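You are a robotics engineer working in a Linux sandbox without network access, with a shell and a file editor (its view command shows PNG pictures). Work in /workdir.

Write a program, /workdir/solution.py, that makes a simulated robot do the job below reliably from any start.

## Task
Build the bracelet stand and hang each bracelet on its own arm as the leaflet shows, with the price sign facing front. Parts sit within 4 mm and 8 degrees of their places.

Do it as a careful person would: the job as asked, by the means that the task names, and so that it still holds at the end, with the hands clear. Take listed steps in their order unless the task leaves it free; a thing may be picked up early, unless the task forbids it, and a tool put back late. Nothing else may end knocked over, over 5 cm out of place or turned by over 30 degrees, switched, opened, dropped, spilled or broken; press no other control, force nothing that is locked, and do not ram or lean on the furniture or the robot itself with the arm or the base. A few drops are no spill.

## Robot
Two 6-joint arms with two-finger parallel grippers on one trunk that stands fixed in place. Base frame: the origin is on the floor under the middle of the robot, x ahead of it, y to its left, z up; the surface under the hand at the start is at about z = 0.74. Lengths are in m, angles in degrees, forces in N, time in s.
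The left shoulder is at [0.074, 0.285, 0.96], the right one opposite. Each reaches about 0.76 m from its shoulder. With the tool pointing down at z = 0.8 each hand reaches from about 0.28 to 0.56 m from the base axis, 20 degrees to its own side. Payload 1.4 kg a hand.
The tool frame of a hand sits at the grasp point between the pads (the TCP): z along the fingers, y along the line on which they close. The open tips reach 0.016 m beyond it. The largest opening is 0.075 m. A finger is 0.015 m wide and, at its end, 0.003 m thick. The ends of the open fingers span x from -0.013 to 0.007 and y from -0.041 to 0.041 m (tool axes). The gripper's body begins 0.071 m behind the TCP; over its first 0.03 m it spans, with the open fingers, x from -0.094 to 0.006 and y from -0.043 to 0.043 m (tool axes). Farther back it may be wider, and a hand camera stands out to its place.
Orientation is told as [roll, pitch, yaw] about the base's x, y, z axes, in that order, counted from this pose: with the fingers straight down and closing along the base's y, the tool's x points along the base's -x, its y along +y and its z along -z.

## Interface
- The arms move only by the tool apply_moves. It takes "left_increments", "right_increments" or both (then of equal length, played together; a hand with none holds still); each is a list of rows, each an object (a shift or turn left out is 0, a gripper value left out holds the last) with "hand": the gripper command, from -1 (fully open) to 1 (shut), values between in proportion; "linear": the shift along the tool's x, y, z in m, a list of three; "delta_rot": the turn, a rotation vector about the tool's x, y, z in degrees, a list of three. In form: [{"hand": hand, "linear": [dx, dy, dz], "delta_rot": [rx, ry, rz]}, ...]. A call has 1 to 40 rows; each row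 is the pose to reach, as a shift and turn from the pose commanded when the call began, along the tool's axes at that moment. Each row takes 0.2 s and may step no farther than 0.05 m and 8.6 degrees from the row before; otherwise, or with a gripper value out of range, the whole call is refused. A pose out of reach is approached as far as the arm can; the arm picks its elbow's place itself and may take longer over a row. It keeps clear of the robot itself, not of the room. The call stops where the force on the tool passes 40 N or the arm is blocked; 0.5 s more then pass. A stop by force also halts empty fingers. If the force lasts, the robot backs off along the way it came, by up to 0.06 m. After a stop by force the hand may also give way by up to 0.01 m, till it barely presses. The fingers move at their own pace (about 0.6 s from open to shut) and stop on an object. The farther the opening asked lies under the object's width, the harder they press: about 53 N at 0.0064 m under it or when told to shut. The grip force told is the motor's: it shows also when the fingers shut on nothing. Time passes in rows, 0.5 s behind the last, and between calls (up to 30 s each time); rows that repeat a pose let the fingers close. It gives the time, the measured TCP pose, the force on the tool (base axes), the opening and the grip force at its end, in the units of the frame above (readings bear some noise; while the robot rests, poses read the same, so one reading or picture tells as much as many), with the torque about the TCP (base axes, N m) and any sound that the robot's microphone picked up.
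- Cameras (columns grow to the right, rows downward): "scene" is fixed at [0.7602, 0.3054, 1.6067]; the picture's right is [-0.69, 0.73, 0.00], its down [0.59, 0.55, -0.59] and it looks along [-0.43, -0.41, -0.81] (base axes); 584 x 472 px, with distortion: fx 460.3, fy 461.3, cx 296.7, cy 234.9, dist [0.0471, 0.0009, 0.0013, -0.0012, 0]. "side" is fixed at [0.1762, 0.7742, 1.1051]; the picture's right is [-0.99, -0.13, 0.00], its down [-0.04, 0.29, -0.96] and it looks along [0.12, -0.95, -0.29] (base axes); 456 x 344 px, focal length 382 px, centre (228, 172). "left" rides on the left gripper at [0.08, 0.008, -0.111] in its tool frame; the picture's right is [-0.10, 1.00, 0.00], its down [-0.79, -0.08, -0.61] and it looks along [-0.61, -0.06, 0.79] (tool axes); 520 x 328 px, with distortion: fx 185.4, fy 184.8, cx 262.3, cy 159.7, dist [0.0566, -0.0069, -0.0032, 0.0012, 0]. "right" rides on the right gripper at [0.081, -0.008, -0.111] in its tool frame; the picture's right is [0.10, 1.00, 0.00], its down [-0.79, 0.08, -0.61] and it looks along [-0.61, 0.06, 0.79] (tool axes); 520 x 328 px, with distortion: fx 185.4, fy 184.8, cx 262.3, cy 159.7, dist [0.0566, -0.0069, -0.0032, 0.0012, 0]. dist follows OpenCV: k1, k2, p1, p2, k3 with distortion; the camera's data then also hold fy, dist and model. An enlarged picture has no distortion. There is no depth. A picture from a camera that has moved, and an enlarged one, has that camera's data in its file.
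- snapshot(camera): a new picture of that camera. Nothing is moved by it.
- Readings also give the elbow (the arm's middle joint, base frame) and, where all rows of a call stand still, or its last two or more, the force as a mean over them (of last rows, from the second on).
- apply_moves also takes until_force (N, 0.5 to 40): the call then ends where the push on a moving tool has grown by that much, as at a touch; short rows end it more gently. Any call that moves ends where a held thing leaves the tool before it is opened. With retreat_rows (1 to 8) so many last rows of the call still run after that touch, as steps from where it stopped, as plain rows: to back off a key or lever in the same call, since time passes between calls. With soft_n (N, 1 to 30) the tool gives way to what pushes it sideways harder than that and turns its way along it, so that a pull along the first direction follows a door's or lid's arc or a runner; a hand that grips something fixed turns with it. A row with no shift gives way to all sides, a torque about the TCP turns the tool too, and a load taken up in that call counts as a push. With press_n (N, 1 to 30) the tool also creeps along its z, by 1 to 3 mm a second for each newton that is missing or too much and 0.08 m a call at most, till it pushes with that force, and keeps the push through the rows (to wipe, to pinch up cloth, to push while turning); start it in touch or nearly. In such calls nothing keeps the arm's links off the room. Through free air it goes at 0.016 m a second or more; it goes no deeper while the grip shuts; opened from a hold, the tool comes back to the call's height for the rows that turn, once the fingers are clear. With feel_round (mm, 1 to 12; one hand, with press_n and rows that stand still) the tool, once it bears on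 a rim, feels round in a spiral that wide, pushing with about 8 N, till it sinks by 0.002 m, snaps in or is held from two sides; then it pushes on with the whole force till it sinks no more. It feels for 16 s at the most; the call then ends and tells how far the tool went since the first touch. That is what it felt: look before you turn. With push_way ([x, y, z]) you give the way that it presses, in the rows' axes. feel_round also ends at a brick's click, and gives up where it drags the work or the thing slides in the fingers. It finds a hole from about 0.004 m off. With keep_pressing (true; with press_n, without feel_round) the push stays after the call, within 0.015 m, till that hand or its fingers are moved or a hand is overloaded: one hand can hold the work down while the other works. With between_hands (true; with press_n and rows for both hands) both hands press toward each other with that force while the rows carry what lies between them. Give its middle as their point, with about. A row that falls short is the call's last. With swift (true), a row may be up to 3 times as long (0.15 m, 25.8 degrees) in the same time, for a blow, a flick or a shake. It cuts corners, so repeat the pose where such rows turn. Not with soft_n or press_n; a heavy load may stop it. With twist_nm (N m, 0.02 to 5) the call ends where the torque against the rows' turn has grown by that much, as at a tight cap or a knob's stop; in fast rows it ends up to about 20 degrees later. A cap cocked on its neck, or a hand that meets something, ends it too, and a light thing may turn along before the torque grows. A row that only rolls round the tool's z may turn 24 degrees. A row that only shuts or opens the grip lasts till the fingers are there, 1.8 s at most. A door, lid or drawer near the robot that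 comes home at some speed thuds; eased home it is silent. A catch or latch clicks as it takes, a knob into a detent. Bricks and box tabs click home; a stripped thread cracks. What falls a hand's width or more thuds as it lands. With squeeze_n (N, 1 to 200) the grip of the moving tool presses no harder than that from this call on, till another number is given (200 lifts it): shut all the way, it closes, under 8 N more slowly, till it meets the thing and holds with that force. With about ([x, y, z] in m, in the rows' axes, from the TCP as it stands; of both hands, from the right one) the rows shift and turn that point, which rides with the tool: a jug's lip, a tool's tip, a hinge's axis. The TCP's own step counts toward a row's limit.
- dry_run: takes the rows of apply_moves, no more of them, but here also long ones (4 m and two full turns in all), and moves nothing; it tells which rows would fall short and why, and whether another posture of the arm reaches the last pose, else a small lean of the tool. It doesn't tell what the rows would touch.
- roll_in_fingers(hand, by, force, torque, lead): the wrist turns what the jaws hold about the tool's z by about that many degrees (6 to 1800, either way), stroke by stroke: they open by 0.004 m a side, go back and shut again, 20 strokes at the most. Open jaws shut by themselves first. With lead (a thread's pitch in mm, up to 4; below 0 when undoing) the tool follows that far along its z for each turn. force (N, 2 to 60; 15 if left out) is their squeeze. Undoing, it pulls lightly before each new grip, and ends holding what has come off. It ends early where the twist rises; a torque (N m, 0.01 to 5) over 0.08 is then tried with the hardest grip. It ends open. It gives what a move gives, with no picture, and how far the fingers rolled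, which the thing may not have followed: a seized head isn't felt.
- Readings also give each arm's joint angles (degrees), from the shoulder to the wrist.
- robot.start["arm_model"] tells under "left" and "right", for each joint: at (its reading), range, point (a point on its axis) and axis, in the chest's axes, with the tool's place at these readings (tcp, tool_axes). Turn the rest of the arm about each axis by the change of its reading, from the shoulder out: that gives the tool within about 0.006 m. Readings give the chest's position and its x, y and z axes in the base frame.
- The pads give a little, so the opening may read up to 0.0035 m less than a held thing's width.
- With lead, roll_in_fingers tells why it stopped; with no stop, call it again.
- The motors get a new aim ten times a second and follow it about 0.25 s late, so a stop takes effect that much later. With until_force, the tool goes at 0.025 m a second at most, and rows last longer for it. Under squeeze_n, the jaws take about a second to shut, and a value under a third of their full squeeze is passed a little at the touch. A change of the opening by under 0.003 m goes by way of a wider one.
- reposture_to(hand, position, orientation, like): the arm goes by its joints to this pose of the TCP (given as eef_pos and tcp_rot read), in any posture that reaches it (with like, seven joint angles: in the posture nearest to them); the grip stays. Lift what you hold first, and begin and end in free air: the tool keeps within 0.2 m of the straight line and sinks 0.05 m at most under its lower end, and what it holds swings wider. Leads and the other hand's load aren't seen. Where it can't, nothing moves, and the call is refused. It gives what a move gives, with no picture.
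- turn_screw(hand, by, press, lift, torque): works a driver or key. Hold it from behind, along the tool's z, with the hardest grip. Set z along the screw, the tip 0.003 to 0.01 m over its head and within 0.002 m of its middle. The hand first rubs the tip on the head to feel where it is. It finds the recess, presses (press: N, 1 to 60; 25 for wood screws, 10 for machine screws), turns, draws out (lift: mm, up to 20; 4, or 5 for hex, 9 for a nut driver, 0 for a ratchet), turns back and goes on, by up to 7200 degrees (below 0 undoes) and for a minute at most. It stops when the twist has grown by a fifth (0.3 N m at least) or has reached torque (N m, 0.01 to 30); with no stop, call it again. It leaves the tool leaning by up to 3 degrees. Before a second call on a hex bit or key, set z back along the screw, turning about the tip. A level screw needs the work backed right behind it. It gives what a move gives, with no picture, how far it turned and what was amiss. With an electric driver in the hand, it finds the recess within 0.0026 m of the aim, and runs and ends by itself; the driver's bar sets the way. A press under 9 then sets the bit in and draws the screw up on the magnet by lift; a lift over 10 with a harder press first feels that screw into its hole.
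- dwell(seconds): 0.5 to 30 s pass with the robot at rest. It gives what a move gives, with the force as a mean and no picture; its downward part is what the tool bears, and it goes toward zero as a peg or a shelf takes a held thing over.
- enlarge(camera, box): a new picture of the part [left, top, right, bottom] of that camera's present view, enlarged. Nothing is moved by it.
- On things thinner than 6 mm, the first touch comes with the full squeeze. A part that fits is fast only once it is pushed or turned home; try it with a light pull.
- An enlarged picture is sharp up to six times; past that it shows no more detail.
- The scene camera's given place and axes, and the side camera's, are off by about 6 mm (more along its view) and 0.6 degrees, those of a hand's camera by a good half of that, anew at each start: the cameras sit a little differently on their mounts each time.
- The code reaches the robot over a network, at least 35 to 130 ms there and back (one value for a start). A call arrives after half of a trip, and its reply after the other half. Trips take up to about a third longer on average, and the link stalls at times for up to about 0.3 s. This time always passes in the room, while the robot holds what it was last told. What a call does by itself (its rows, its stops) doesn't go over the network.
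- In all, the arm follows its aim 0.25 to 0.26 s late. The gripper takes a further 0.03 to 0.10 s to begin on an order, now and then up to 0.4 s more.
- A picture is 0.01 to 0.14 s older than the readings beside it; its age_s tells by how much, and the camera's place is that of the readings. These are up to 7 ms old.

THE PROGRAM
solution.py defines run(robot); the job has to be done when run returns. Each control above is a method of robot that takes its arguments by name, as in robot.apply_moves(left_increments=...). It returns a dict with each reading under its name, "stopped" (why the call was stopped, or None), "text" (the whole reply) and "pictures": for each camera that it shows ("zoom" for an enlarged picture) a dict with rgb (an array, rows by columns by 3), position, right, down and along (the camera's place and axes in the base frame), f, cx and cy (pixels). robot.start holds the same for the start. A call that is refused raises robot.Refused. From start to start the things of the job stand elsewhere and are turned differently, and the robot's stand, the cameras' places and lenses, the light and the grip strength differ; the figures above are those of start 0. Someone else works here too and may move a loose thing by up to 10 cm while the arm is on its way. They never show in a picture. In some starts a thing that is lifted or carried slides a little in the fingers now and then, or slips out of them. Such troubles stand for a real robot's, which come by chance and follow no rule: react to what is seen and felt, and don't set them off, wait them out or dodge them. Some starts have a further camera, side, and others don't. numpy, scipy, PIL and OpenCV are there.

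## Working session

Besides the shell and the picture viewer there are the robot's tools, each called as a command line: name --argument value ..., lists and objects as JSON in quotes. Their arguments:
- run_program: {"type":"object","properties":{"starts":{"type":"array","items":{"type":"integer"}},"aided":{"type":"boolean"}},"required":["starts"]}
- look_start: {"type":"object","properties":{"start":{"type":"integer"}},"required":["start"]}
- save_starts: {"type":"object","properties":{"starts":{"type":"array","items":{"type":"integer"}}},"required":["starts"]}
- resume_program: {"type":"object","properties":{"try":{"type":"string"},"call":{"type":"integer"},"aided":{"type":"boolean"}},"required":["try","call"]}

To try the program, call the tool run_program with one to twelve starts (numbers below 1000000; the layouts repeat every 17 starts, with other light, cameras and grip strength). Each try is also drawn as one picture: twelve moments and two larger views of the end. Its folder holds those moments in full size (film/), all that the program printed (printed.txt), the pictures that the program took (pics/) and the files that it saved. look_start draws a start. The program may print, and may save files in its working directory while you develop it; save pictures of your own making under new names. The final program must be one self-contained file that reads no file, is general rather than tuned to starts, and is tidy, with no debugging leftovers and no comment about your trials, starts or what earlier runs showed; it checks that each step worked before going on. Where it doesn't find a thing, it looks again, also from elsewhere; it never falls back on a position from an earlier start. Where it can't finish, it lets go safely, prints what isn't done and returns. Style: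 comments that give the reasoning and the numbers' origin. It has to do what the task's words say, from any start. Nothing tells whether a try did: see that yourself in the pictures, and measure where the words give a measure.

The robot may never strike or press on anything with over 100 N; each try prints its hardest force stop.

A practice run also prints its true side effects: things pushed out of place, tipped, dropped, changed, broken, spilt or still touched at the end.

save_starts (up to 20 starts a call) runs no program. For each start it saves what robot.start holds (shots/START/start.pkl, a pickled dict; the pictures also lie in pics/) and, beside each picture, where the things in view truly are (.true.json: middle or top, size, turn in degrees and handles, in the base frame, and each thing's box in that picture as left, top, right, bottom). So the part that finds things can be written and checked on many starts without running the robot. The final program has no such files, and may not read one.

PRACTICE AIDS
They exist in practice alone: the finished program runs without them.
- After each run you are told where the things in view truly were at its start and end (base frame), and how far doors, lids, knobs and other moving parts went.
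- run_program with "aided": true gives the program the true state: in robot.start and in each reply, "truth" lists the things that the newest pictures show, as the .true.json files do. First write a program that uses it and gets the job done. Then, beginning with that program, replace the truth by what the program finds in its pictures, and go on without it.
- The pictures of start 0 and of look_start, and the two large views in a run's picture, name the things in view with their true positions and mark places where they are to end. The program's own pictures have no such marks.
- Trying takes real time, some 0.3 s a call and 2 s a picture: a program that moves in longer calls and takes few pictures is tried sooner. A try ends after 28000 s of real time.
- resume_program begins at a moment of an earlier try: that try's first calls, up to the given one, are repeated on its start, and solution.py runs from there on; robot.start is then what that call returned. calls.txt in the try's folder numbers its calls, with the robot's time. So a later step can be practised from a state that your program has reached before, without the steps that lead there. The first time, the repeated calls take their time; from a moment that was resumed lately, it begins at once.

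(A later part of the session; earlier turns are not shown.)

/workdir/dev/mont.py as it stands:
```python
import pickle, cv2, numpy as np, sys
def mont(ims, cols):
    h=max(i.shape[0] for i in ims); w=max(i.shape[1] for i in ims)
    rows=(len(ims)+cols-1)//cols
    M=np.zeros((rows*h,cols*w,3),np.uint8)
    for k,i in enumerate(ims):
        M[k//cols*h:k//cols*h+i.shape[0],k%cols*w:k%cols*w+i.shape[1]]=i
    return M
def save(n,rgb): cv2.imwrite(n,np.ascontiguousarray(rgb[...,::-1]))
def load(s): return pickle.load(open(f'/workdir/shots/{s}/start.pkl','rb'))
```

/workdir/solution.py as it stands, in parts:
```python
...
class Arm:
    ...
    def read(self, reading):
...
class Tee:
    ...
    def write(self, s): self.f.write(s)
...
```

```bash
cd /workdir; cat src/g_planning.py; cat dev/exp3.py
```

```text
# ------------------------------------------------------------------------------------ choosing grasps

# The open fingers keep this far from a part, and come and go along this much of the tool's axis.
PLAY, BACK = 0.007, 0.036
# A part waits this far over its joint; a shorter move would be spoilt by the joints' sticking.
HOVER = 0.012
# The costs below are rough risks on one scale, on which passing a part to the other hand counts this much.
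PASSING = 2.5

Hold = namedtuple("Hold", "cost hand grasp width poses")


class Site:
    """Where a part is taken or left: the poses that it may have, and the shifts that lead it away.

    A skew is a turn, in the part's axes, by which the hand comes at it askew.
    """

    def __init__(self, poses, way, costs=0.0, skews=EYE):
        self.poses, self.skews = np.broadcast_arrays(np.reshape(poses, (-1, 4, 4)), skews)
        self.way, self.costs = np.array(way, float), costs * np.ones(len(self.poses))

    def hands(self, grasps, which):
        """The hand's poses for some grasps at some of the poses; it is skewed about the spot between its tips."""
        H = self.poses[which] @ self.skews[which] @ grasps
        H[..., :3, 3] = (self.poses[which] @ grasps @ [0, 0, 0.006, 1])[..., :3] - 0.006 * H[..., :3, 2]
        return H

    def stops(self, H):
        """Hand poses that the site calls for, each with the gap between the pads and the part."""
        return ([(H @ at(z=-back), PLAY) for back in (0, BACK / 2, BACK)]
                + [(at(*shift) @ H, 0) for shift in self.way])

    def postures(self, hand, grasps, slack):
        """Cost for each grasp and each of the poses, from the nearness of the joints' ends."""
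        H, slack = self.hands(grasps[:, None], slice(None)).reshape(-1, 4, 4), min(slack, 1.0)
        index = np.flatnonzero(hand.headroom(inverse(hand.side, H)) > -slack)
        least = np.min([hand.headroom(inverse(hand.side, T)) for T, _ in self.stops(H[index])], 0)
        costs = np.full(len(H), np.inf)
        costs[index] = np.where(least > -slack, 2.5 * np.exp(-least / 7), np.inf)
        return costs.reshape(len(grasps), -1) + self.costs

    def crowding(self, hand, grasps, widths, costs, obstacles, slack):
        """Adds to such costs, for each grasp's best poses, what the nearness of obstacles is worth."""
        most = min(max(12, 1500 // len(costs)), costs.shape[1])
        costs = np.where(costs <= np.sort(costs, 1)[:, most - 1:most], costs, np.inf)
        g, p = np.nonzero(np.isfinite(costs))
        room = np.full(len(g), 0.03)
        for T, play in self.stops(self.hands(grasps[g], p)):
            i = np.flatnonzero(room > -0.001 * slack)
            if len(i):
                points = arm_balls(hand.side, inverse(hand.side, T[i]), widths[g[i]] + 2 * play)
                room[i] = np.minimum(room[i], arm_room(points, obstacles))
        costs[g, p] += np.where(room > -0.001 * slack, 5 * np.exp(-np.maximum(room, -0.004) / 0.004), np.inf)
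        return costs


def bar_through(part):
    """The bar that runs through a bracelet; None if there is none."""
    return next((bar for bar in part.world.bodies if bar.kind == "bar" and part.kind in BRACELETS and not bar.lost
                 and (abs((inv(bar.pose) @ part.pose)[:3, 3]) < [0.085, 0.02, 0.025]).all()), None)


def origin(part):
    """The site at which a part is taken. A bracelet that hangs is only raised off its bar."""
    way = [(0, 0, 0.005)] if bar_through(part) else [(0, 0, 0.015), (0, 0, 0.032)]
    # Coming at a part askew gains reach. A post that lies loose rolls to suit the pads. The sign tips
    # in its slot and turns the light rack with it, by well under the 30 degrees allowed.
    if part.kind in POSTS and abs(part.pose[2, 2]) < 0.8:
        rolls = np.array([0, -15, 15, -30, 30])
        return Site(part.pose, way, abs(rolls) / 6, rz(rolls))
    if part.kind == "sign" and part.parent and part.parent.kind == "rack":
        turns, tips = (a.ravel() for a in np.meshgrid([0, -8, 8, -16, 16], [0, -6, 6, -12, 12]))
        return Site(part.pose, way, abs(turns) / 4 + abs(tips) / 3, rz(turns) @ rx(tips))
    return Site(part.pose, way)


class Joint:
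    """A plug-in joint. The part sinks by depth to its seat on the parent; tip is its spot that enters first."""

    def __init__(self, parent, seat, depth, lead_in, tip=EYE):
        self.parent, self.seat, self.depth, self.lead_in, self.tip = parent, seat, depth, lead_in, tip

    def pose(self, height=0.0):
        return self.parent.pose @ at(z=height) @ self.seat

    @property
    def mouth(self):
        return self.pose(self.depth) @ self.tip

    def guesses(self):
        """Poses that a part may have been left in here, from home to the rim, each with its covariance and parent."""
        return [(self.seat, spread([0.0003, 0.0003, 0.001], 0.7), self.parent),
                (at(z=self.depth / 2) @ self.seat, spread([0.002, 0.001, 0.003], [2, 5, 1]), self.parent),
                (at(z=self.depth) @ self.seat, spread([0.003, 0.003, 0.002], 2), self.parent)]

    def take(self, part):
        part.put(*self.guesses()[0])
        part.give = spread([0.0005, 0.0005, 0.005], 1.5)

    def upright(self, part):
        """A part that has caught on the rim with one corner may be low enough, but it is tilted."""
        return part.pose[:3, 2] @ self.pose()[:3, 2] > np.cos(np.radians(5))

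    def holds(self, part):
        home = gap(part.local @ self.tip, self.seat @ self.tip)[0] < 0.003 and self.upright(part)
        return part.parent is self.parent and (part.bears or home)

    def site(self, part):
        return Site(self.pose() @ part.shape.turns, [(0, 0, self.depth / 2), (0, 0, self.depth + HOVER)])


class Peg:
    """A bracelet's place on an arm of a bar. Unless exact, any place on that arm will do."""
    # The ring's inside, and how far its middle hangs under the bar's axis.
    INSIDE = Beads.CIRCLE - Beads.BEAD
    DROOP = INSIDE - 0.0155

    def __init__(self, parent, x, exact):
        self.parent, self.seat, self.exact = parent, at(x, 0, -self.DROOP) @ rz(90), exact

    def guesses(self):
        return [(at(x) @ self.seat @ rz(yaw), spread([0.001, 0.004, 0.001], [3, 6, 7]), self.parent)
                for x in (0, -0.012, 0.012, -0.024, 0.024) for yaw in (0, -18, 18)]

    def take(self, part):
        part.put(*self.guesses()[0])

    def holds(self, part):
        # The task allows 4 mm and 8 degrees; a little of that is left to the error of sight.
        off, askew = abs(part.local[0, 3] - self.seat[0, 3]), np.degrees(np.arccos(min(abs(part.local[0, 1]), 1)))
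        return part.parent is self.parent and (off < 0.0035 and askew < 7.5 if self.exact else off < 0.03)

    def site(self, part):
        """The ring is let go just over the bar. A lean, for the hand's sake, swings out by itself; a twist stays."""
        bar, x = self.parent.pose, self.seat[0, 3]
        # The bar dips under the ring by the play in its socket, so that the ring lands a little farther out.
        release = bar @ at(-0.0005 * np.sign(x), 0, 0.003) @ self.seat
        yaw, lean = (a.ravel() for a in np.meshgrid([-12, -4, 0, 4, 12], [-24, -12, 0, 12, 24]))
        poses = release @ at(z=self.INSIDE) @ rz(yaw) @ rx(lean) @ at(z=-self.INSIDE)
        # It comes from 22 mm past the bar's end, with the bar in its middle.
        outs = [0] if bar_through(part) else np.linspace(0, 0.108 - abs(x), 3)
        way = [np.sign(x) * out * bar[:3, 0] + [0, 0, 0.008 * (len(outs) > 1)] for out in outs]
        others, balls = scenery(part, self.parent), part.shape.balls
        room = np.min([clearance(apply(at(*s) @ poses, balls[:, :3]), balls[:, 3], others) for s in way], 0)
        costs = (yaw / 2.5) ** 2 + (lean / 20) ** 2 + 3 * np.exp(-room / 0.003)
        keep = np.argsort(costs)[:17]
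        return Site(chain(poses[keep], part.shape.turns), way, np.repeat(costs[keep], len(part.shape.turns)))


def scenery(part, *without):
    """The obstacles that stay while a part is handled."""
    return [(SHAPES["trunk"], part.world.trunk)] + [b.obstacle for b in part.world.bodies if b not in (part, *without)]


def best_holds(hand, sites, grasps, widths, costs, obstacles, slack=0.0):
    """Grasps that serve at all the sites, best first. With slack the hand may graze things by so many mm."""
    tables = []
    for site in sites:
        tables.append(np.vstack([site.postures(hand, grasps[i:i + 100], slack) for i in range(0, len(grasps), 100)]))
        keep = np.isfinite(tables[-1]).any(1)
        grasps, widths, costs, tables = grasps[keep], widths[keep], costs[keep], [t[keep] for t in tables]
        if not keep.any():
            return []
    least = costs + sum(t.min(1) for t in tables)
    order, found = np.argsort(least), []
    for first in range(0, len(order), 100):
        i, rated = order[first:first + 100], []
        if len(found) > 30 and min(f.cost for f in found) < least[i[0]] + 0.3:
            break
        for site, table in zip(sites, tables):
            if len(i):
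                rated.append(site.crowding(hand, grasps[i], widths[i], table[i], obstacles, slack))
                keep = np.isfinite(rated[-1]).any(1)
                i, rated = i[keep], [r[keep] for r in rated]
        found += [Hold(costs[k] + sum(r[n].min() for r in rated), hand, grasps[k], widths[k],
                       [site.hands(grasps[k], r[n].argmin()) @ inv(grasps[k]) for site, r in zip(sites, rated)])
                  for n, k in enumerate(i)]
    return sorted(found, key=lambda f: f.cost)


def hand_balls(hold):
    """The balls of a hand that holds a part or backs away from it, in the part's frame."""
    fingers = [apply(at(y=s * (hold.width / 2 + play)), FINGER_BALLS[:, :3] * [1, s, 1])
               for play in (0, PLAY) for s in (1, -1)]
    return apply(hold.grasp, np.vstack([np.array(ARM_BALLS[6])[:, :3]] + fingers))


def sharing(first, second):
    """For each pair from two lists of holds, the cost of having both hands on the part."""
    radii = np.r_[RADII[HAND], RADII[FINGERS]]
    theirs = np.vstack([hand_balls(hold) for hold in second])
    gaps = np.array([((cdist(theirs, hand_balls(hold)) - radii).min(1).reshape(len(second), -1) - radii).min(1)
                     for hold in first])
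    return np.where(gaps > 0.004, PASSING + 5 * np.exp(-abs(gaps) / 0.005), np.inf)


def meeting(giver, taker, part, obstacles):
    """A pose of the part in free air at which one hold can follow the other; None if there is none."""
    one, two = giver.hand.side, taker.hand.side
    poses = forward(one, uniform(LOW + 8, HIGH - 8, (20000, 6))) @ inv(giver.grasp)
    poses = poses[(abs(poses[:, :3, 3] - [0.4, 0, 1.02]) < [0.2, 0.25, 0.16]).all(1)]
    poses = (at(*RANDOM.normal(0, 0.04, (3, 12, 1))) @ poses).reshape(-1, 4, 4)
    q = np.array([inverse(side, poses @ hold.grasp @ at(z=-back))
                  for back in (0, BACK + 0.02) for side, hold in ((one, giver), (two, taker))])
    spare = np.minimum(giver.hand.headroom(q[::2]), taker.hand.headroom(q[1::2])).min(0)
    for i in np.argsort(-spare)[:40]:
        a, b = arm_balls(one, q[0, i], giver.width), arm_balls(two, q[1, i], taker.width)
        apart = cdist(a, b) - RADII - RADII[:, None]
        apart[HAND, HAND] = 1
        load = apply(poses[i], part.shape.balls[:, :3])
        if (spare[i] > 4 and apart.min() > 0.025 and arm_room(np.array([a, b]), obstacles).min() > 0.028
                and clearance(load[None], part.shape.balls[:, 3], obstacles)[0] > 0.028):
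            return poses[i]
    return None


def plan(part, goal, slack=0):
    """The holds that bring a part to its goal, from the first (or present) one on.

    The last has the part's final pose; one that takes the part from the other hand has their meeting pose first.
    A part at the very end of the reach calls for more samples and for slack: a finger may brush the table.
    No holds at all mean that the part must be set down and taken anew.
    """
    hands, obstacles = part.world.arms, scenery(part)
    there, (grasps, widths, costs) = goal.site(part), part.shape.grasps(4000 * (1 + 2 * slack))
    if part.kind in POSTS or part.kind in ("cone", "sign"):
        # The hand's own camera sees the joint only in this band before the fingers.
        costs = costs + 0.8 * (abs(inv(grasps)[:, 0, 3] - 0.042) > 0.033)

    def some(hand, site):
        """Holds of all sorts that serve at one site."""
        found = best_holds(hand, [site], grasps[::3], widths[::3], 0 * costs[::3], obstacles, slack)[:60]
        own = {g.tobytes(): c for g, c in zip(grasps, costs)}
        found = [hold._replace(cost=hold.cost + own[hold.grasp.tobytes()]) for hold in found]
        return found + best_holds(hand, [site], grasps[1::3], widths[1::3], costs[1::3], obstacles, slack)[:40]

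    if part.parent in hands:
        here, now = None, Hold(0, part.parent, inv(part.local), part.parent.opening, [])
        direct = best_holds(now.hand, [there], now.grasp[None], np.array([now.width]), np.zeros(1), obstacles, slack + 1.5)
    else:
        here = origin(part)
        direct = sum((best_holds(hand, [here, there], grasps, widths, costs, obstacles, slack)[:1] for hand in hands), [])
    best = min(direct, key=lambda hold: hold.cost, default=None)
    bound = np.inf if best is None else best.cost - (0 if here else 3)
    chains, givers = [], hands if bound > PASSING + 1 and not bar_through(part) else []
    firsts = {hand: some(hand, here) if here else [now] * (hand is now.hand) for hand in givers}
    lasts = {hand: some(hand, there) for hand in givers}
    for hand in (hand for hand in givers if firsts[hand]):
        start, direct_ends, own_ends = firsts[hand], lasts[hand.other], lasts[hand]
        before = np.array([hold.cost for hold in start])[:, None]
        if direct_ends:
            total = before + sharing(start, direct_ends) + [hold.cost for hold in direct_ends]
            chains += [(total[i, j], [start[i], direct_ends[j]]) for j, i in enumerate(total.argmin(0))]
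        if own_ends:
            # The other hand holds the part for a moment, so that this one can take it anew.
            middles = [Hold(costs[k], hand.other, grasps[k], widths[k], []) for k in choice(len(grasps), 80)]
            into, onward = before + sharing(start, middles), sharing(middles, own_ends) + [h.cost for h in own_ends]
            chains += [(into[:, m].min() + hold.cost + onward[m].min(),
                        [start[into[:, m].argmin()], hold, own_ends[onward[m].argmin()]]) for m, hold in enumerate(middles)]
    for cost, holds in sorted(chains, key=lambda c: c[0])[:25]:
        if cost < bound:
            poses = [meeting(a, b, part, obstacles) for a, b in zip(holds, holds[1:])]
            if all(pose is not None for pose in poses):
                return holds[:1] + [hold._replace(poses=[pose] + hold.poses) for hold, pose in zip(holds[1:], poses)]
    if best or slack < 4:
        return [best] if best else plan(part, goal, slack + 2)
    # At the worst it is taken in any way at all, to be set down where it can be taken better.
    # That is no help for the sign, which the fingers cannot get under once it lies flat.
    if any(lasts.values()) and part.kind != "sign":
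        if not here:
            return []
        for slack in (4, 6, 9):
            holds = [hold for hand in hands for hold in best_holds(hand, [here], grasps, widths, costs, obstacles, slack)]
            if holds:
                return [min(holds, key=lambda hold: hold.cost)]
    raise Missing(part, "has no grasp that brings it to its place")
_deliver=Job.deliver
def deliver(self,part,goal):
    checkpoint(self); c=DEV['calls']; _deliver(self,part,goal)
    print('DONE',part.kind,DEV['calls']-c,to_twist(inv(goal.seat)@part.local)*MM); DEV['sum'].append(f"{part.kind.split()[0]}:{DEV['calls']-c}")
Job.deliver=deliver
_recover=Job.recover
def recover(self,trouble,failures):
    DEV['sum'].append(f"[c{DEV['calls']} p{DEV['pics']} {trouble}]"); print('RECOVER',DEV['calls'],trouble); checkpoint(self,str(trouble),getattr(trouble,'body',None),failures); _recover(self,trouble,failures)
Job.recover=recover
_call2=World.call
def call2(self,control,**a):
    if DEV['calls']>DEV.get('cap',1200) or time.time()-DEV['t0']>3600: raise RuntimeError('cap')
    return _call2(self,control,**a)
World.call=call2
def verdict(robot):
    r=robot.snapshot(camera='scene')
    if 'truth' not in r: return ''
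    T=r['truth']; T=T['things'] if isinstance(T,dict) else T; json.dump(T,open('truth.json','w'))
    b=next(t for t in T if t['name']=='stand base'); B=at(*b['centre'][:2],TABLE)@rz(b['yaw']); out=[]; n=0
    Z={'short post':(.793,.836),'medium post':(.820,.891),'tall post':(.848,.946)}
    want=[(k,0,POSTS[k][1],Z[k][0],90) for k in POSTS]+[(' bar',0,POSTS[k][1],Z[k][1],180) for k in POSTS]+[('cone',*CONE_HOLE,.790,1),('sign',*SIGN_SLOT,.781,360)]
    want+=[(c+' stone',x,POSTS[k][1],Z[k][1]-.012,180) for c,(k,x) in BRACELETS.items()]
    for k,x,y,z,per in want:
        c=[(apply(inv(B),[t['centre']])[0]-[x,y,z-TABLE],t) for t in T if k in t['name']]
        if not c: out.append(k+' unseen'); continue
        e,t=min(c,key=lambda c:norm(c[0])); a=(t['yaw']-b['yaw']+per/2)%per-per/2
        if 'stone' in k: out.append('%s %.0f/%.0f'%(k[:3],norm(e)*1e3,a)+'!'*int(norm(e)>.004 or abs(a)>8))
        elif norm(e)>.003 or abs(a)>5: out.append(f'BAD {k} {e*1e3} {a:.0f}')
    return 'truth: '+' '.join(out)
_run=run
def run(robot):
    DEV['robot']=robot; sys.stdout=Tee(); DEV['sum']=[]; DEV['t0']=time.time()
    try: _run(robot)
    except Exception as e:
        import traceback; say('cap' if str(e)=='cap' else traceback.format_exc()[-700:])
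    try: say(verdict(robot))
    except Exception as e: say('no verdict',repr(e))
    say(' '.join(DEV['sum']),'| calls',DEV['calls'],'cpu %.0f'%time.process_time(),'real %.0f'%(time.time()-DEV['t0']))
```

```bash
cd /workdir; cat dev/harness.py; cat dev/fake.py; grep -n 'print(' src/*.py
```

```text
# ======================================================================= development only
import os, pickle, time, json, io, zlib
np.set_printoptions(precision=1, suppress=True, linewidth=200)
DEV = dict(calls=0, pics=0, log=[], t=0, draw=True)
MM = np.array([1e3] * 3 + [57.3] * 3)
def sig(world, a, b): return np.sqrt(abs(np.diag(world.doubt(a, b)))) * MM
def overlay(view, bodies, z=1):
    W = view.world; im = cv2.resize(view.rgb, None, fx=z, fy=z, interpolation=cv2.INTER_CUBIC); C = inv(view.pose)
    for b, col in zip(bodies, [(0, 255, 255), (255, 255, 0)] * 20):
        P, u, n = view.trace(b.shape, C @ b.pose, [(o.shape, C @ o.pose, -2e-4) for o in W.bodies if o is not b], b.kind != 'fingertip')
        for x, y in (u + .5) * z - .5: cv2.circle(im, (int(round(x * 16)), int(round(y * 16))), 10, col, -1, cv2.LINE_AA, 4)
    return im
_fit = fit
def fit(view, bodies, extras=(), shifted=True):
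    before = [inv(view.pose) @ b.pose for b in bodies]
    state = io.BytesIO(); Saver(state).dump((view, bodies, extras, shifted))
    v = _fit(view, bodies, extras, shifted); DEV['pics'] += 1
    os.makedirs('dbg', exist_ok=True)
    if False in v.values(): open(f"dbg/{DEV['pics']:03d}.pk", 'wb').write(zlib.compress(state.getvalue(), 1))
    print(f"  p{DEV['pics']} c{DEV['calls']} {view.name} f{view.f:.0f}", '; '.join(f"{b.kind} {v[b]} %.2f/%.2f/%d" % view.matched.get(b, (0, 0, 0)) + " moved %.1f/%.1f" % tuple(np.array(gap(T, inv(view.pose) @ b.pose)) * [1e3, 1]) for b, T in zip(bodies, before)), '+%d/%d' % (sum(b in view.matched for b in extras), len(extras)) if extras else '')
    os.makedirs('dbg', exist_ok=True); im = overlay(view, [*bodies, *extras]); cv2.putText(im, f"p{DEV['pics']} {view.name}", (4, 14), 0, .5, (255, 255, 255), 1)
    cv2.imwrite(f"dbg/{DEV['pics']:03d}.jpg", im[..., ::-1], [1, 90])
    return v
_call = World.call
def call(self, control, **a):
    r = _call(self, control, **a); DEV['calls'] += 1; DEV['reply'] = r; DEV['t'] = r.get('t', DEV['t'])
    extra = [l for l in r['text'].split('\n') if not l.startswith(('t:', 'left_', 'right_', 'chest', 'left joints', 'right joints'))]
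    if extra and control != 'enlarge': print('  >>', DEV['calls'], control, extra)
    return r
World.call = call
def traced(name):
    f = globals()[name]
    def g(*a, **k):
        print(f"{name} c{DEV['calls']} t{DEV['t']:.0f} cpu{time.process_time():.0f}", *[x.kind if isinstance(x, Body) else x.name if isinstance(x, Hand) else '%s cost %.1f at %s' % (x.hand.name, x.cost, inv(x.grasp)[:3, 3] * 1e3) for x in a if isinstance(x, (Body, Hand, Hold))])
        return f(*a, **k)
    globals()[name] = g
for n in 'pick take_over plug hang go_and_see set_down drag find_socket'.split(): traced(n)
_slide = Hand.slide
def slide(self, *poses, **k):
    _slide(self, *poses, **k)
    P = self.held.local if self.held else EYE
    print(f"  slide c{DEV['calls']} miss", ((self.pose @ P)[:3, 3] - (poses[-1] @ P)[:3, 3]) * 1e3, '%.1f deg' % gap(self.pose, poses[-1])[1], 'Fz %.0f' % self.wrench[2], 'w %.1f' % (self.opening * 1e3), 'kg %.2f' % self.friction.trim[12] if self.held else '')
Hand.slide = slide
View.__getstate__ = lambda self: {k: v for k, v in vars(self).items() if k not in ('paints', 'clear', 'ground', 'changes')}
class Saver(pickle.Pickler):
    def persistent_id(self, o):
        if isinstance(o, np.ndarray) and o.dtype == np.uint8 and o.ndim == 3:
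            k = 'arr/%x.png' % zlib.crc32(np.ascontiguousarray(o[::7]).tobytes()); os.makedirs('arr', exist_ok=True)
            if not os.path.exists(k): cv2.imwrite(k, o, [cv2.IMWRITE_PNG_COMPRESSION, 1])
            return k
        if isinstance(o, Shape): return next(k for k, s in SHAPES.items() if s is o)
        if o is DEV.get('robot') and o is not None: return 'ROBOT'
        if isinstance(o, type) and o.__module__ == Hand.__module__: return 'class:' + o.__name__
class Loader(pickle.Unpickler):
    def persistent_load(self, k): return cv2.imread(DEV.get('dir', '.') + '/' + k) if k.startswith('arr/') else DEV['robot'] if k == 'ROBOT' else globals()[k[6:]] if k.startswith('class:') else SHAPES[k]
def checkpoint(job, *more):
    with open(f"ck{DEV['calls']}.pkl", 'wb') as f: Saver(f).dump((job, more, DEV['calls'], DEV['pics']))
    print('checkpoint', DEV['calls'], 't', DEV['t'])
def restore(path):
    DEV['dir'] = os.path.dirname(path)
    job, more, DEV['calls'], DEV['pics'] = Loader(open(path, 'rb')).load()
    return (job, *more)
import sys
class Tee:
    """keeps the long log in a file, so that the tool's reply stays short"""
    def __init__(self): self.f = open('log.txt', 'w', buffering=1)
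    def write(self, s): self.f.write(s)
    def flush(self): pass
def say(*a): print(*a); print(*a, file=sys.__stdout__)
_call3 = World.call
def call3(self, control, **a):
    r = _call3(self, control, **a); T = r.get('truth')
    if T:
        T = T['things'] if isinstance(T, dict) else T; last = DEV.setdefault('last', {}); held = [h.held.kind.split()[0] for h in self.arms if h.held]
        for t in T:
            n = t['name']
            if ' bar' in n or 'holder' in n: continue
            now = np.r_[np.array(t['centre']) * 1e3, t['yaw']]; d = now - last.get(n, now); d[3] = (d[3] + 90) % 180 - 90
            if any(k in n for k in held): last.pop(n, None); continue
            if n not in last or norm(d[:3]) > 2.5 or abs(d[3]) > 2.5 and 'cone' not in n:
                if n in last: print('  TRUTH', DEV['calls'], n, d)
                last[n] = now
    return r
World.call = call3

_survey = Job.survey
def survey(self, *a):
    DEV['truths'] = []; views = _survey(self, *a)
    if self.surveyed:
        T = {(t['name'], tuple(np.round(t['centre'], 2))): t for t in DEV['truths']}
        with open(f"sv{DEV['calls']}.pkl", 'wb') as f: Saver(f).dump((self, (views, DEV.get('suspect'), list(T.values())), DEV['calls'], DEV['pics']))
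        print('survey dump', DEV['calls'], 'paired', sum(v.earlier is not None for v in views), 'of', len(views))
    return views
Job.survey = survey
_stock = Job.take_stock
def stock(self, suspect=None, *a):
    DEV['suspect'] = suspect; _stock(self, suspect, *a)
Job.take_stock = stock
_call5 = World.call
def call5(self, control, **a):
    r = _call5(self, control, **a); T = r.get('truth')
    if T: DEV.setdefault('truths', []).extend(T['things'] if isinstance(T, dict) else T)
    return r
World.call = call5
"""Smoke test without the simulator: ideal sight, arms with a friction band."""
import sys,time,os,io,contextlib
import numpy as np, sol
from sol import *
from mont import load
from feas import layout
class Fake:
    class Refused(Exception): pass
    def __init__(self,s):
        self.start=load(s); self.r={k:v for k,v in self.start.items() if k.startswith(('left','right'))}; self.n=0; self.t=0
    def bind(self,W):
        self.W=W; self.cmd={a.name:a.command.copy() for a in W.arms}; self.q={a.name:a.q.copy() for a in W.arms}
    def dry_run(self,**k): self.dry=getattr(self,'dry',0)+1; return {'text':'every row is in reach'}
    def apply_moves(self,**k):
        (key,rows),=k.items(); n=key.split('_')[0]; a=next(a for a in self.W.arms if a.name==n); self.n+=1; self.t+=.5+.2*len(rows)
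        F=Friction(a)
        if a.held: F.trim[12]=a.held.shape.weight
        for r in rows:
            T=self.cmd[n]@from_twist(np.r_[r['linear'],np.radians(r['delta_rot'])]); aim=inverse(a.side,T); q=self.q[n]
            if not np.isnan(aim).any(): self.q[n]=np.clip(q,aim-F.lead(q,np.ones(6))[0],aim-F.lead(q,-np.ones(6))[0])
            if 'hand' in r:
                w=(1-r['hand'])/2*.075; self.r[n+'_grip_width']=w if w>0 else self.width-.0007
        self.cmd[n]=T; P=forward(a.side,self.q[n])
        self.r[n+'_eef_pos']=P[:3,3]; self.r[n+'_tcp_rot']=Rotation.from_matrix((P@inv(DOWN))[:3,:3]).as_euler('xyz',degrees=True)
        return dict(self.r,stopped=None,text='')
def trial(s):
    R=Fake(s); job=Job(R); W=job.world; R.bind(W); W.P*=0; out=[]; t0=time.time()
    sol.look=lambda w,n,b,*a,**k:dict.fromkeys(b,True); sol.shaken=lambda *a:0
    World.doubt=lambda *a:np.eye(6)*1e-10
    def stock(self,suspect=None,*a):
        for h in self.hands: h.park()
        if self.surveyed: return
        k=0; self.surveyed=True; slots=list(self.slots.values())
        for n,(kind,T) in layout(s).items():
            if kind=='trunk': continue
            if kind=='bar': k+=1; n=f'bar {k}'
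            (slots.pop() if kind=='slot' else self.things[n]).local=T
    Job.prepare=lambda self:0
    Job.take_stock=stock
    def close(hold,part,*a): R.width=hold.width; return _close(hold,part,*a)
    sol.close_on=close
    def rec(self,t,f): out.append(f'[{self.undone()[0][0].kind if self.undone() else ""}: {t}]'); _rec(self,t,f)
    Job.recover=rec
    for n in ('drag','take_over','set_down'): setattr(sol,n,lambda *a,n=n:(out.append(n+(str(a[1].round(3)) if n=='drag' else ':'+a[-1].kind if n=='take_over' else '')),ORIG[n](*a)))
    with open(f'/tmp/fake{s}.txt','w') as f, contextlib.redirect_stdout(f):
        for h in job.hands:
            x,y,_=h.pose[:3,3]; h.drive(h.between(h.angles,h.reach(tool(x-.02,y,1.02,0,6)),.02)[1:])
        job.work(); job.leave()
    print(s,' '.join(out),'| undone',len(job.undone()),'calls',R.n,'dry',getattr(R,'dry',0),'t %.0f cpu %.0f'%(R.t,time.time()-t0),flush=True)
_close,_rec=sol.close_on,Job.recover; ORIG={n:getattr(sol,n) for n in ('drag','take_over','set_down')}
for s in sys.argv[1:]: trial(int(s))
src/e_moving.py:208:            print("    nudge", (step * off * 100).round(), ((self.q - before) * 100).round())
src/h_skills.py:123:                print("   side", name, "%.2f" % depth, len(bar.sockets))
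src/h_skills.py:148:    print("   along %.2f %.1f" % (match.score, risen * 1e3))
src/h_skills.py:218:    print("   doubt %.2f" % (doubt()[0] * 1e3))
src/h_skills.py:255:                print("   wiggled", offset() * 1e3)
src/h_skills.py:262:            print("   offset", offset() * 1e3)
src/h_skills.py:266:        print("   lowered", offset() * 1e3)
src/h_skills.py:274:                    print("   pushed", newtons, offset() * 1e3)
src/h_skills.py:277:            print("   offset", offset() * 1e3)
src/h_skills.py:323:    print("   twist %.0f lean %.0f" % (np.degrees(np.arctan(local[1, 1] / local[0, 1])), np.degrees(np.arcsin(local[2, 1]))))
src/h_skills.py:337:    print("   threaded", miss() * 1e3)
src/h_skills.py:344:            print("   placed", miss() * 1e3)
src/i_job.py:113:        print("   seek", body.kind, "%.2f" % support, body.pose[:3, 3] * 1e3, stayed)
src/i_job.py:222:        print("   hardship", now)
src/i_job.py:229:            print("   hardship", shifts, costs)
src/i_job.py:291:                print("Trying again:", error)
src/i_job.py:312:    print("Not seen in place: " + ", ".join(undone) if undone else "The stand is built and the bracelets hang on it.")
```

```bash
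cd /workdir; cat > dev/plain.py <<'EOF'
"""solution.py = src without the debugging prints"""
import glob, re, ast, py_compile
s = ''.join(open(f).read() for f in sorted(glob.glob('/workdir/src/[a-z]_*.py')))
s = ''.join(l for l in s.splitlines(True) if not re.match(r'\s*print\("   ', l))
open('/workdir/solution.py', 'w').write(s)
py_compile.compile('/workdir/solution.py', doraise=True)
tree = ast.parse(s)
# unused locals, unused top-level names
for fn in [n for n in ast.walk(tree) if isinstance(n, ast.FunctionDef)]:
    st = {n.id for n in ast.walk(fn) if isinstance(n, ast.Name) and isinstance(n.ctx, ast.Store)} | {a.arg for a in fn.args.args}
    ld = {n.id for n in ast.walk(fn) if isinstance(n, ast.Name) and isinstance(n.ctx, ast.Load)}
    un = st - ld - {'_', 'self'}
    if un: print('unused in', fn.name, un)
words = re.findall(r'\w+', s)
names = [n.name for n in ast.walk(tree) if isinstance(n, (ast.FunctionDef, ast.ClassDef))] + [t.id for n in tree.body if isinstance(n, ast.Assign) for t in ast.walk(n) if isinstance(t, ast.Name) and isinstance(t.ctx, ast.Store)]
names += [a.asname or a.name for n in tree.body if isinstance(n, (ast.Import, ast.ImportFrom)) for a in n.names]
names += [n.attr for n in ast.walk(tree) if isinstance(n, ast.Attribute) and isinstance(n.ctx, ast.Store)]
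print('once only:', sorted({n for n in names if words.count(n) < 2}))
L = s.splitlines()
print(len(L), 'lines;', sum(len(l) > 120 for l in L), 'over 120; longest', max(map(len, L)))
EOF
python dev/plain.py; awk 'length>120{print NR": "length": "$0}' solution.py; grep -n 'print(' solution.py; grep -n -i -E 'trial|start [0-9]|earlier run|debug|truth' solution.py
```

```text
unused in close_on {'world'}
once only: ['constrain', 'run']
2747 lines; 29 over 120; longest 140
292: 121:         self.corners = np.vstack([self.centres * (1 + self.BEAD / self.CIRCLE) + [0, s * self.BEAD, 0] for s in (-1, 1)])
559: 121:     return np.minimum(clearance(points, RADII, obstacles, floor), (norm(offset, axis=2) - RADII[HAND]).min(1) - RADII[0])
934: 121:         yellow = (redness < 0.33) & (sample[:, 1] - sample[:, 2] > 0.17) & (sample[:, 1] > np.median(sample[:, 1]) - 0.1)
958: 123:         now, old = (np.log(cv2.GaussianBlur(rgb, (0, 0), 0.8).astype(np.float32) + 20) for rgb in (self.rgb, old[..., :3]))
1108: 121:         self.view.matched = {**self.view.matched, **dict(zip(self.bodies, zip(self.support, self.weakest, self.length)))}
1288: 124:         behind = any(x > -0.005 and abs(y) < (0.21 if anyhow else 0.3) for b in others if b.kind == "leaflet" and not b.lost
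1291: 137:             shape.draw is None or (anyhow or middle[0] > 0.17) and middle[0] < 0.8 and not behind and evidence.sees(middle) + anyhow > 1)
1377: 121:         gravity = sum(mass * moments(frames[k], point) * (np.arange(6) <= k) for k, (mass, point) in self.MASSES.items())
1478: 140:         self.play(forward(self.side, np.vstack([aims[0], aims, aims[-1], easing])), grip, near or self.headroom(aims + self.bias).min() < 0)
1609: 126:         corners = next(filter(None, (self.route(goal, obstacles, opening, margin) for margin in (0.022, 0.008, 0.002))), None)
2010: 123:         direct = best_holds(now.hand, [there], now.grasp[None], np.array([now.width]), np.zeros(1), obstacles, slack + 1.5)
2013: 122:         direct = sum((best_holds(hand, [here, there], grasps, widths, costs, obstacles, slack)[:1] for hand in hands), [])
2030: 124:                         [start[into[:, m].argmin()], hold, own_ends[onward[m].argmin()]]) for m, hold in enumerate(middles)]
2044: 122:             holds = [hold for hand in hands for hold in best_holds(hand, [here], grasps, widths, costs, obstacles, slack)]
2163: 125:             if len(bar.sockets) > 1 and face[:3, 2] @ points[0] > 0.3 * norm(points[0]) and view.shows(points, things).all():
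2175: 122:         for hand in sorted((h for h in world.arms if not h.held), key=lambda h: h.side * (0.1 * face[1, 2] - face[1, 3])):
2260: 123:         if (doubt()[0] > within or unseen()) and go_and_see(hand.other, cube(spot, half / 2), part, parent, across=across):
2296: 123:                 circle = [aim(height, middle + 0.0014 * rz(a)[:2, 0], 2 * askew * rz(a)[1, 0]) for a in range(45, 720, 60)]
2421: 130:     holds = [h for hand in world.arms for h in best_holds(hand, [Site(post.pose, [shift])], grasps, widths, costs, obstacles)[:1]]
2502: 125:                 q = inverse(hand.side, at(z=np.array([0, 0.015, 0.03, 0.06])) @ pose).clip(LOW + hand.bias, HIGH + hand.bias)
2541: 123:         support = best_guess(body, views, self.guesses(body, views, trust), *((12, 10) if body.kind == "base" else (4, 3)))
2560: 123:             poses = [pose if parent is None else parent.pose @ pose for _, pose, _, parent in self.guesses(body, views, 0)]
2574: 121:                 if go_and_see(hand, spots, body, across=poses[0][:3, [0, 2]] * (body.kind == "sign"), floor=TABLE + 0.1):
2623: 123:         bars = sorted((things[f"bar {k}"] for k in "123"), key=lambda bar: (bar.parent not in self.hands, -bar.pose[0, 3]))
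2629: 125:                 + [(bars[name], Joint(things[name], at(z=POSTS[name][0] - TENON + BAR_HALF), TENON, 0.0015, at(z=-BAR_HALF)))
2634: 121:                 + [(things[c], Peg(bars[BRACELETS[c][0]], BRACELETS[c][1], things[c] in self.inspected)) for c in rings])
2650: 127:                 total += min((h.cost for hand in self.hands for h in best_holds(hand, [site], *grasps, obstacles)), default=20)
2660: 129:             rim = apply(base.pose, line(at(y=-0.13), at(y=0.13), 0.02)[:, None, :3, 3] + [(x, 0, 0.013) for x in (-0.1, 0, 0.1)])
2700: 132:             self.take_stock(next((part for part, _ in self.undone()[:1] if part.parent not in self.hands), None), failures % 3 == 0)
2726:                print("Trying again:", error)
2747:    print("Not seen in place: " + ", ".join(undone) if undone else "The stand is built and the bracelets hang on it.")
```

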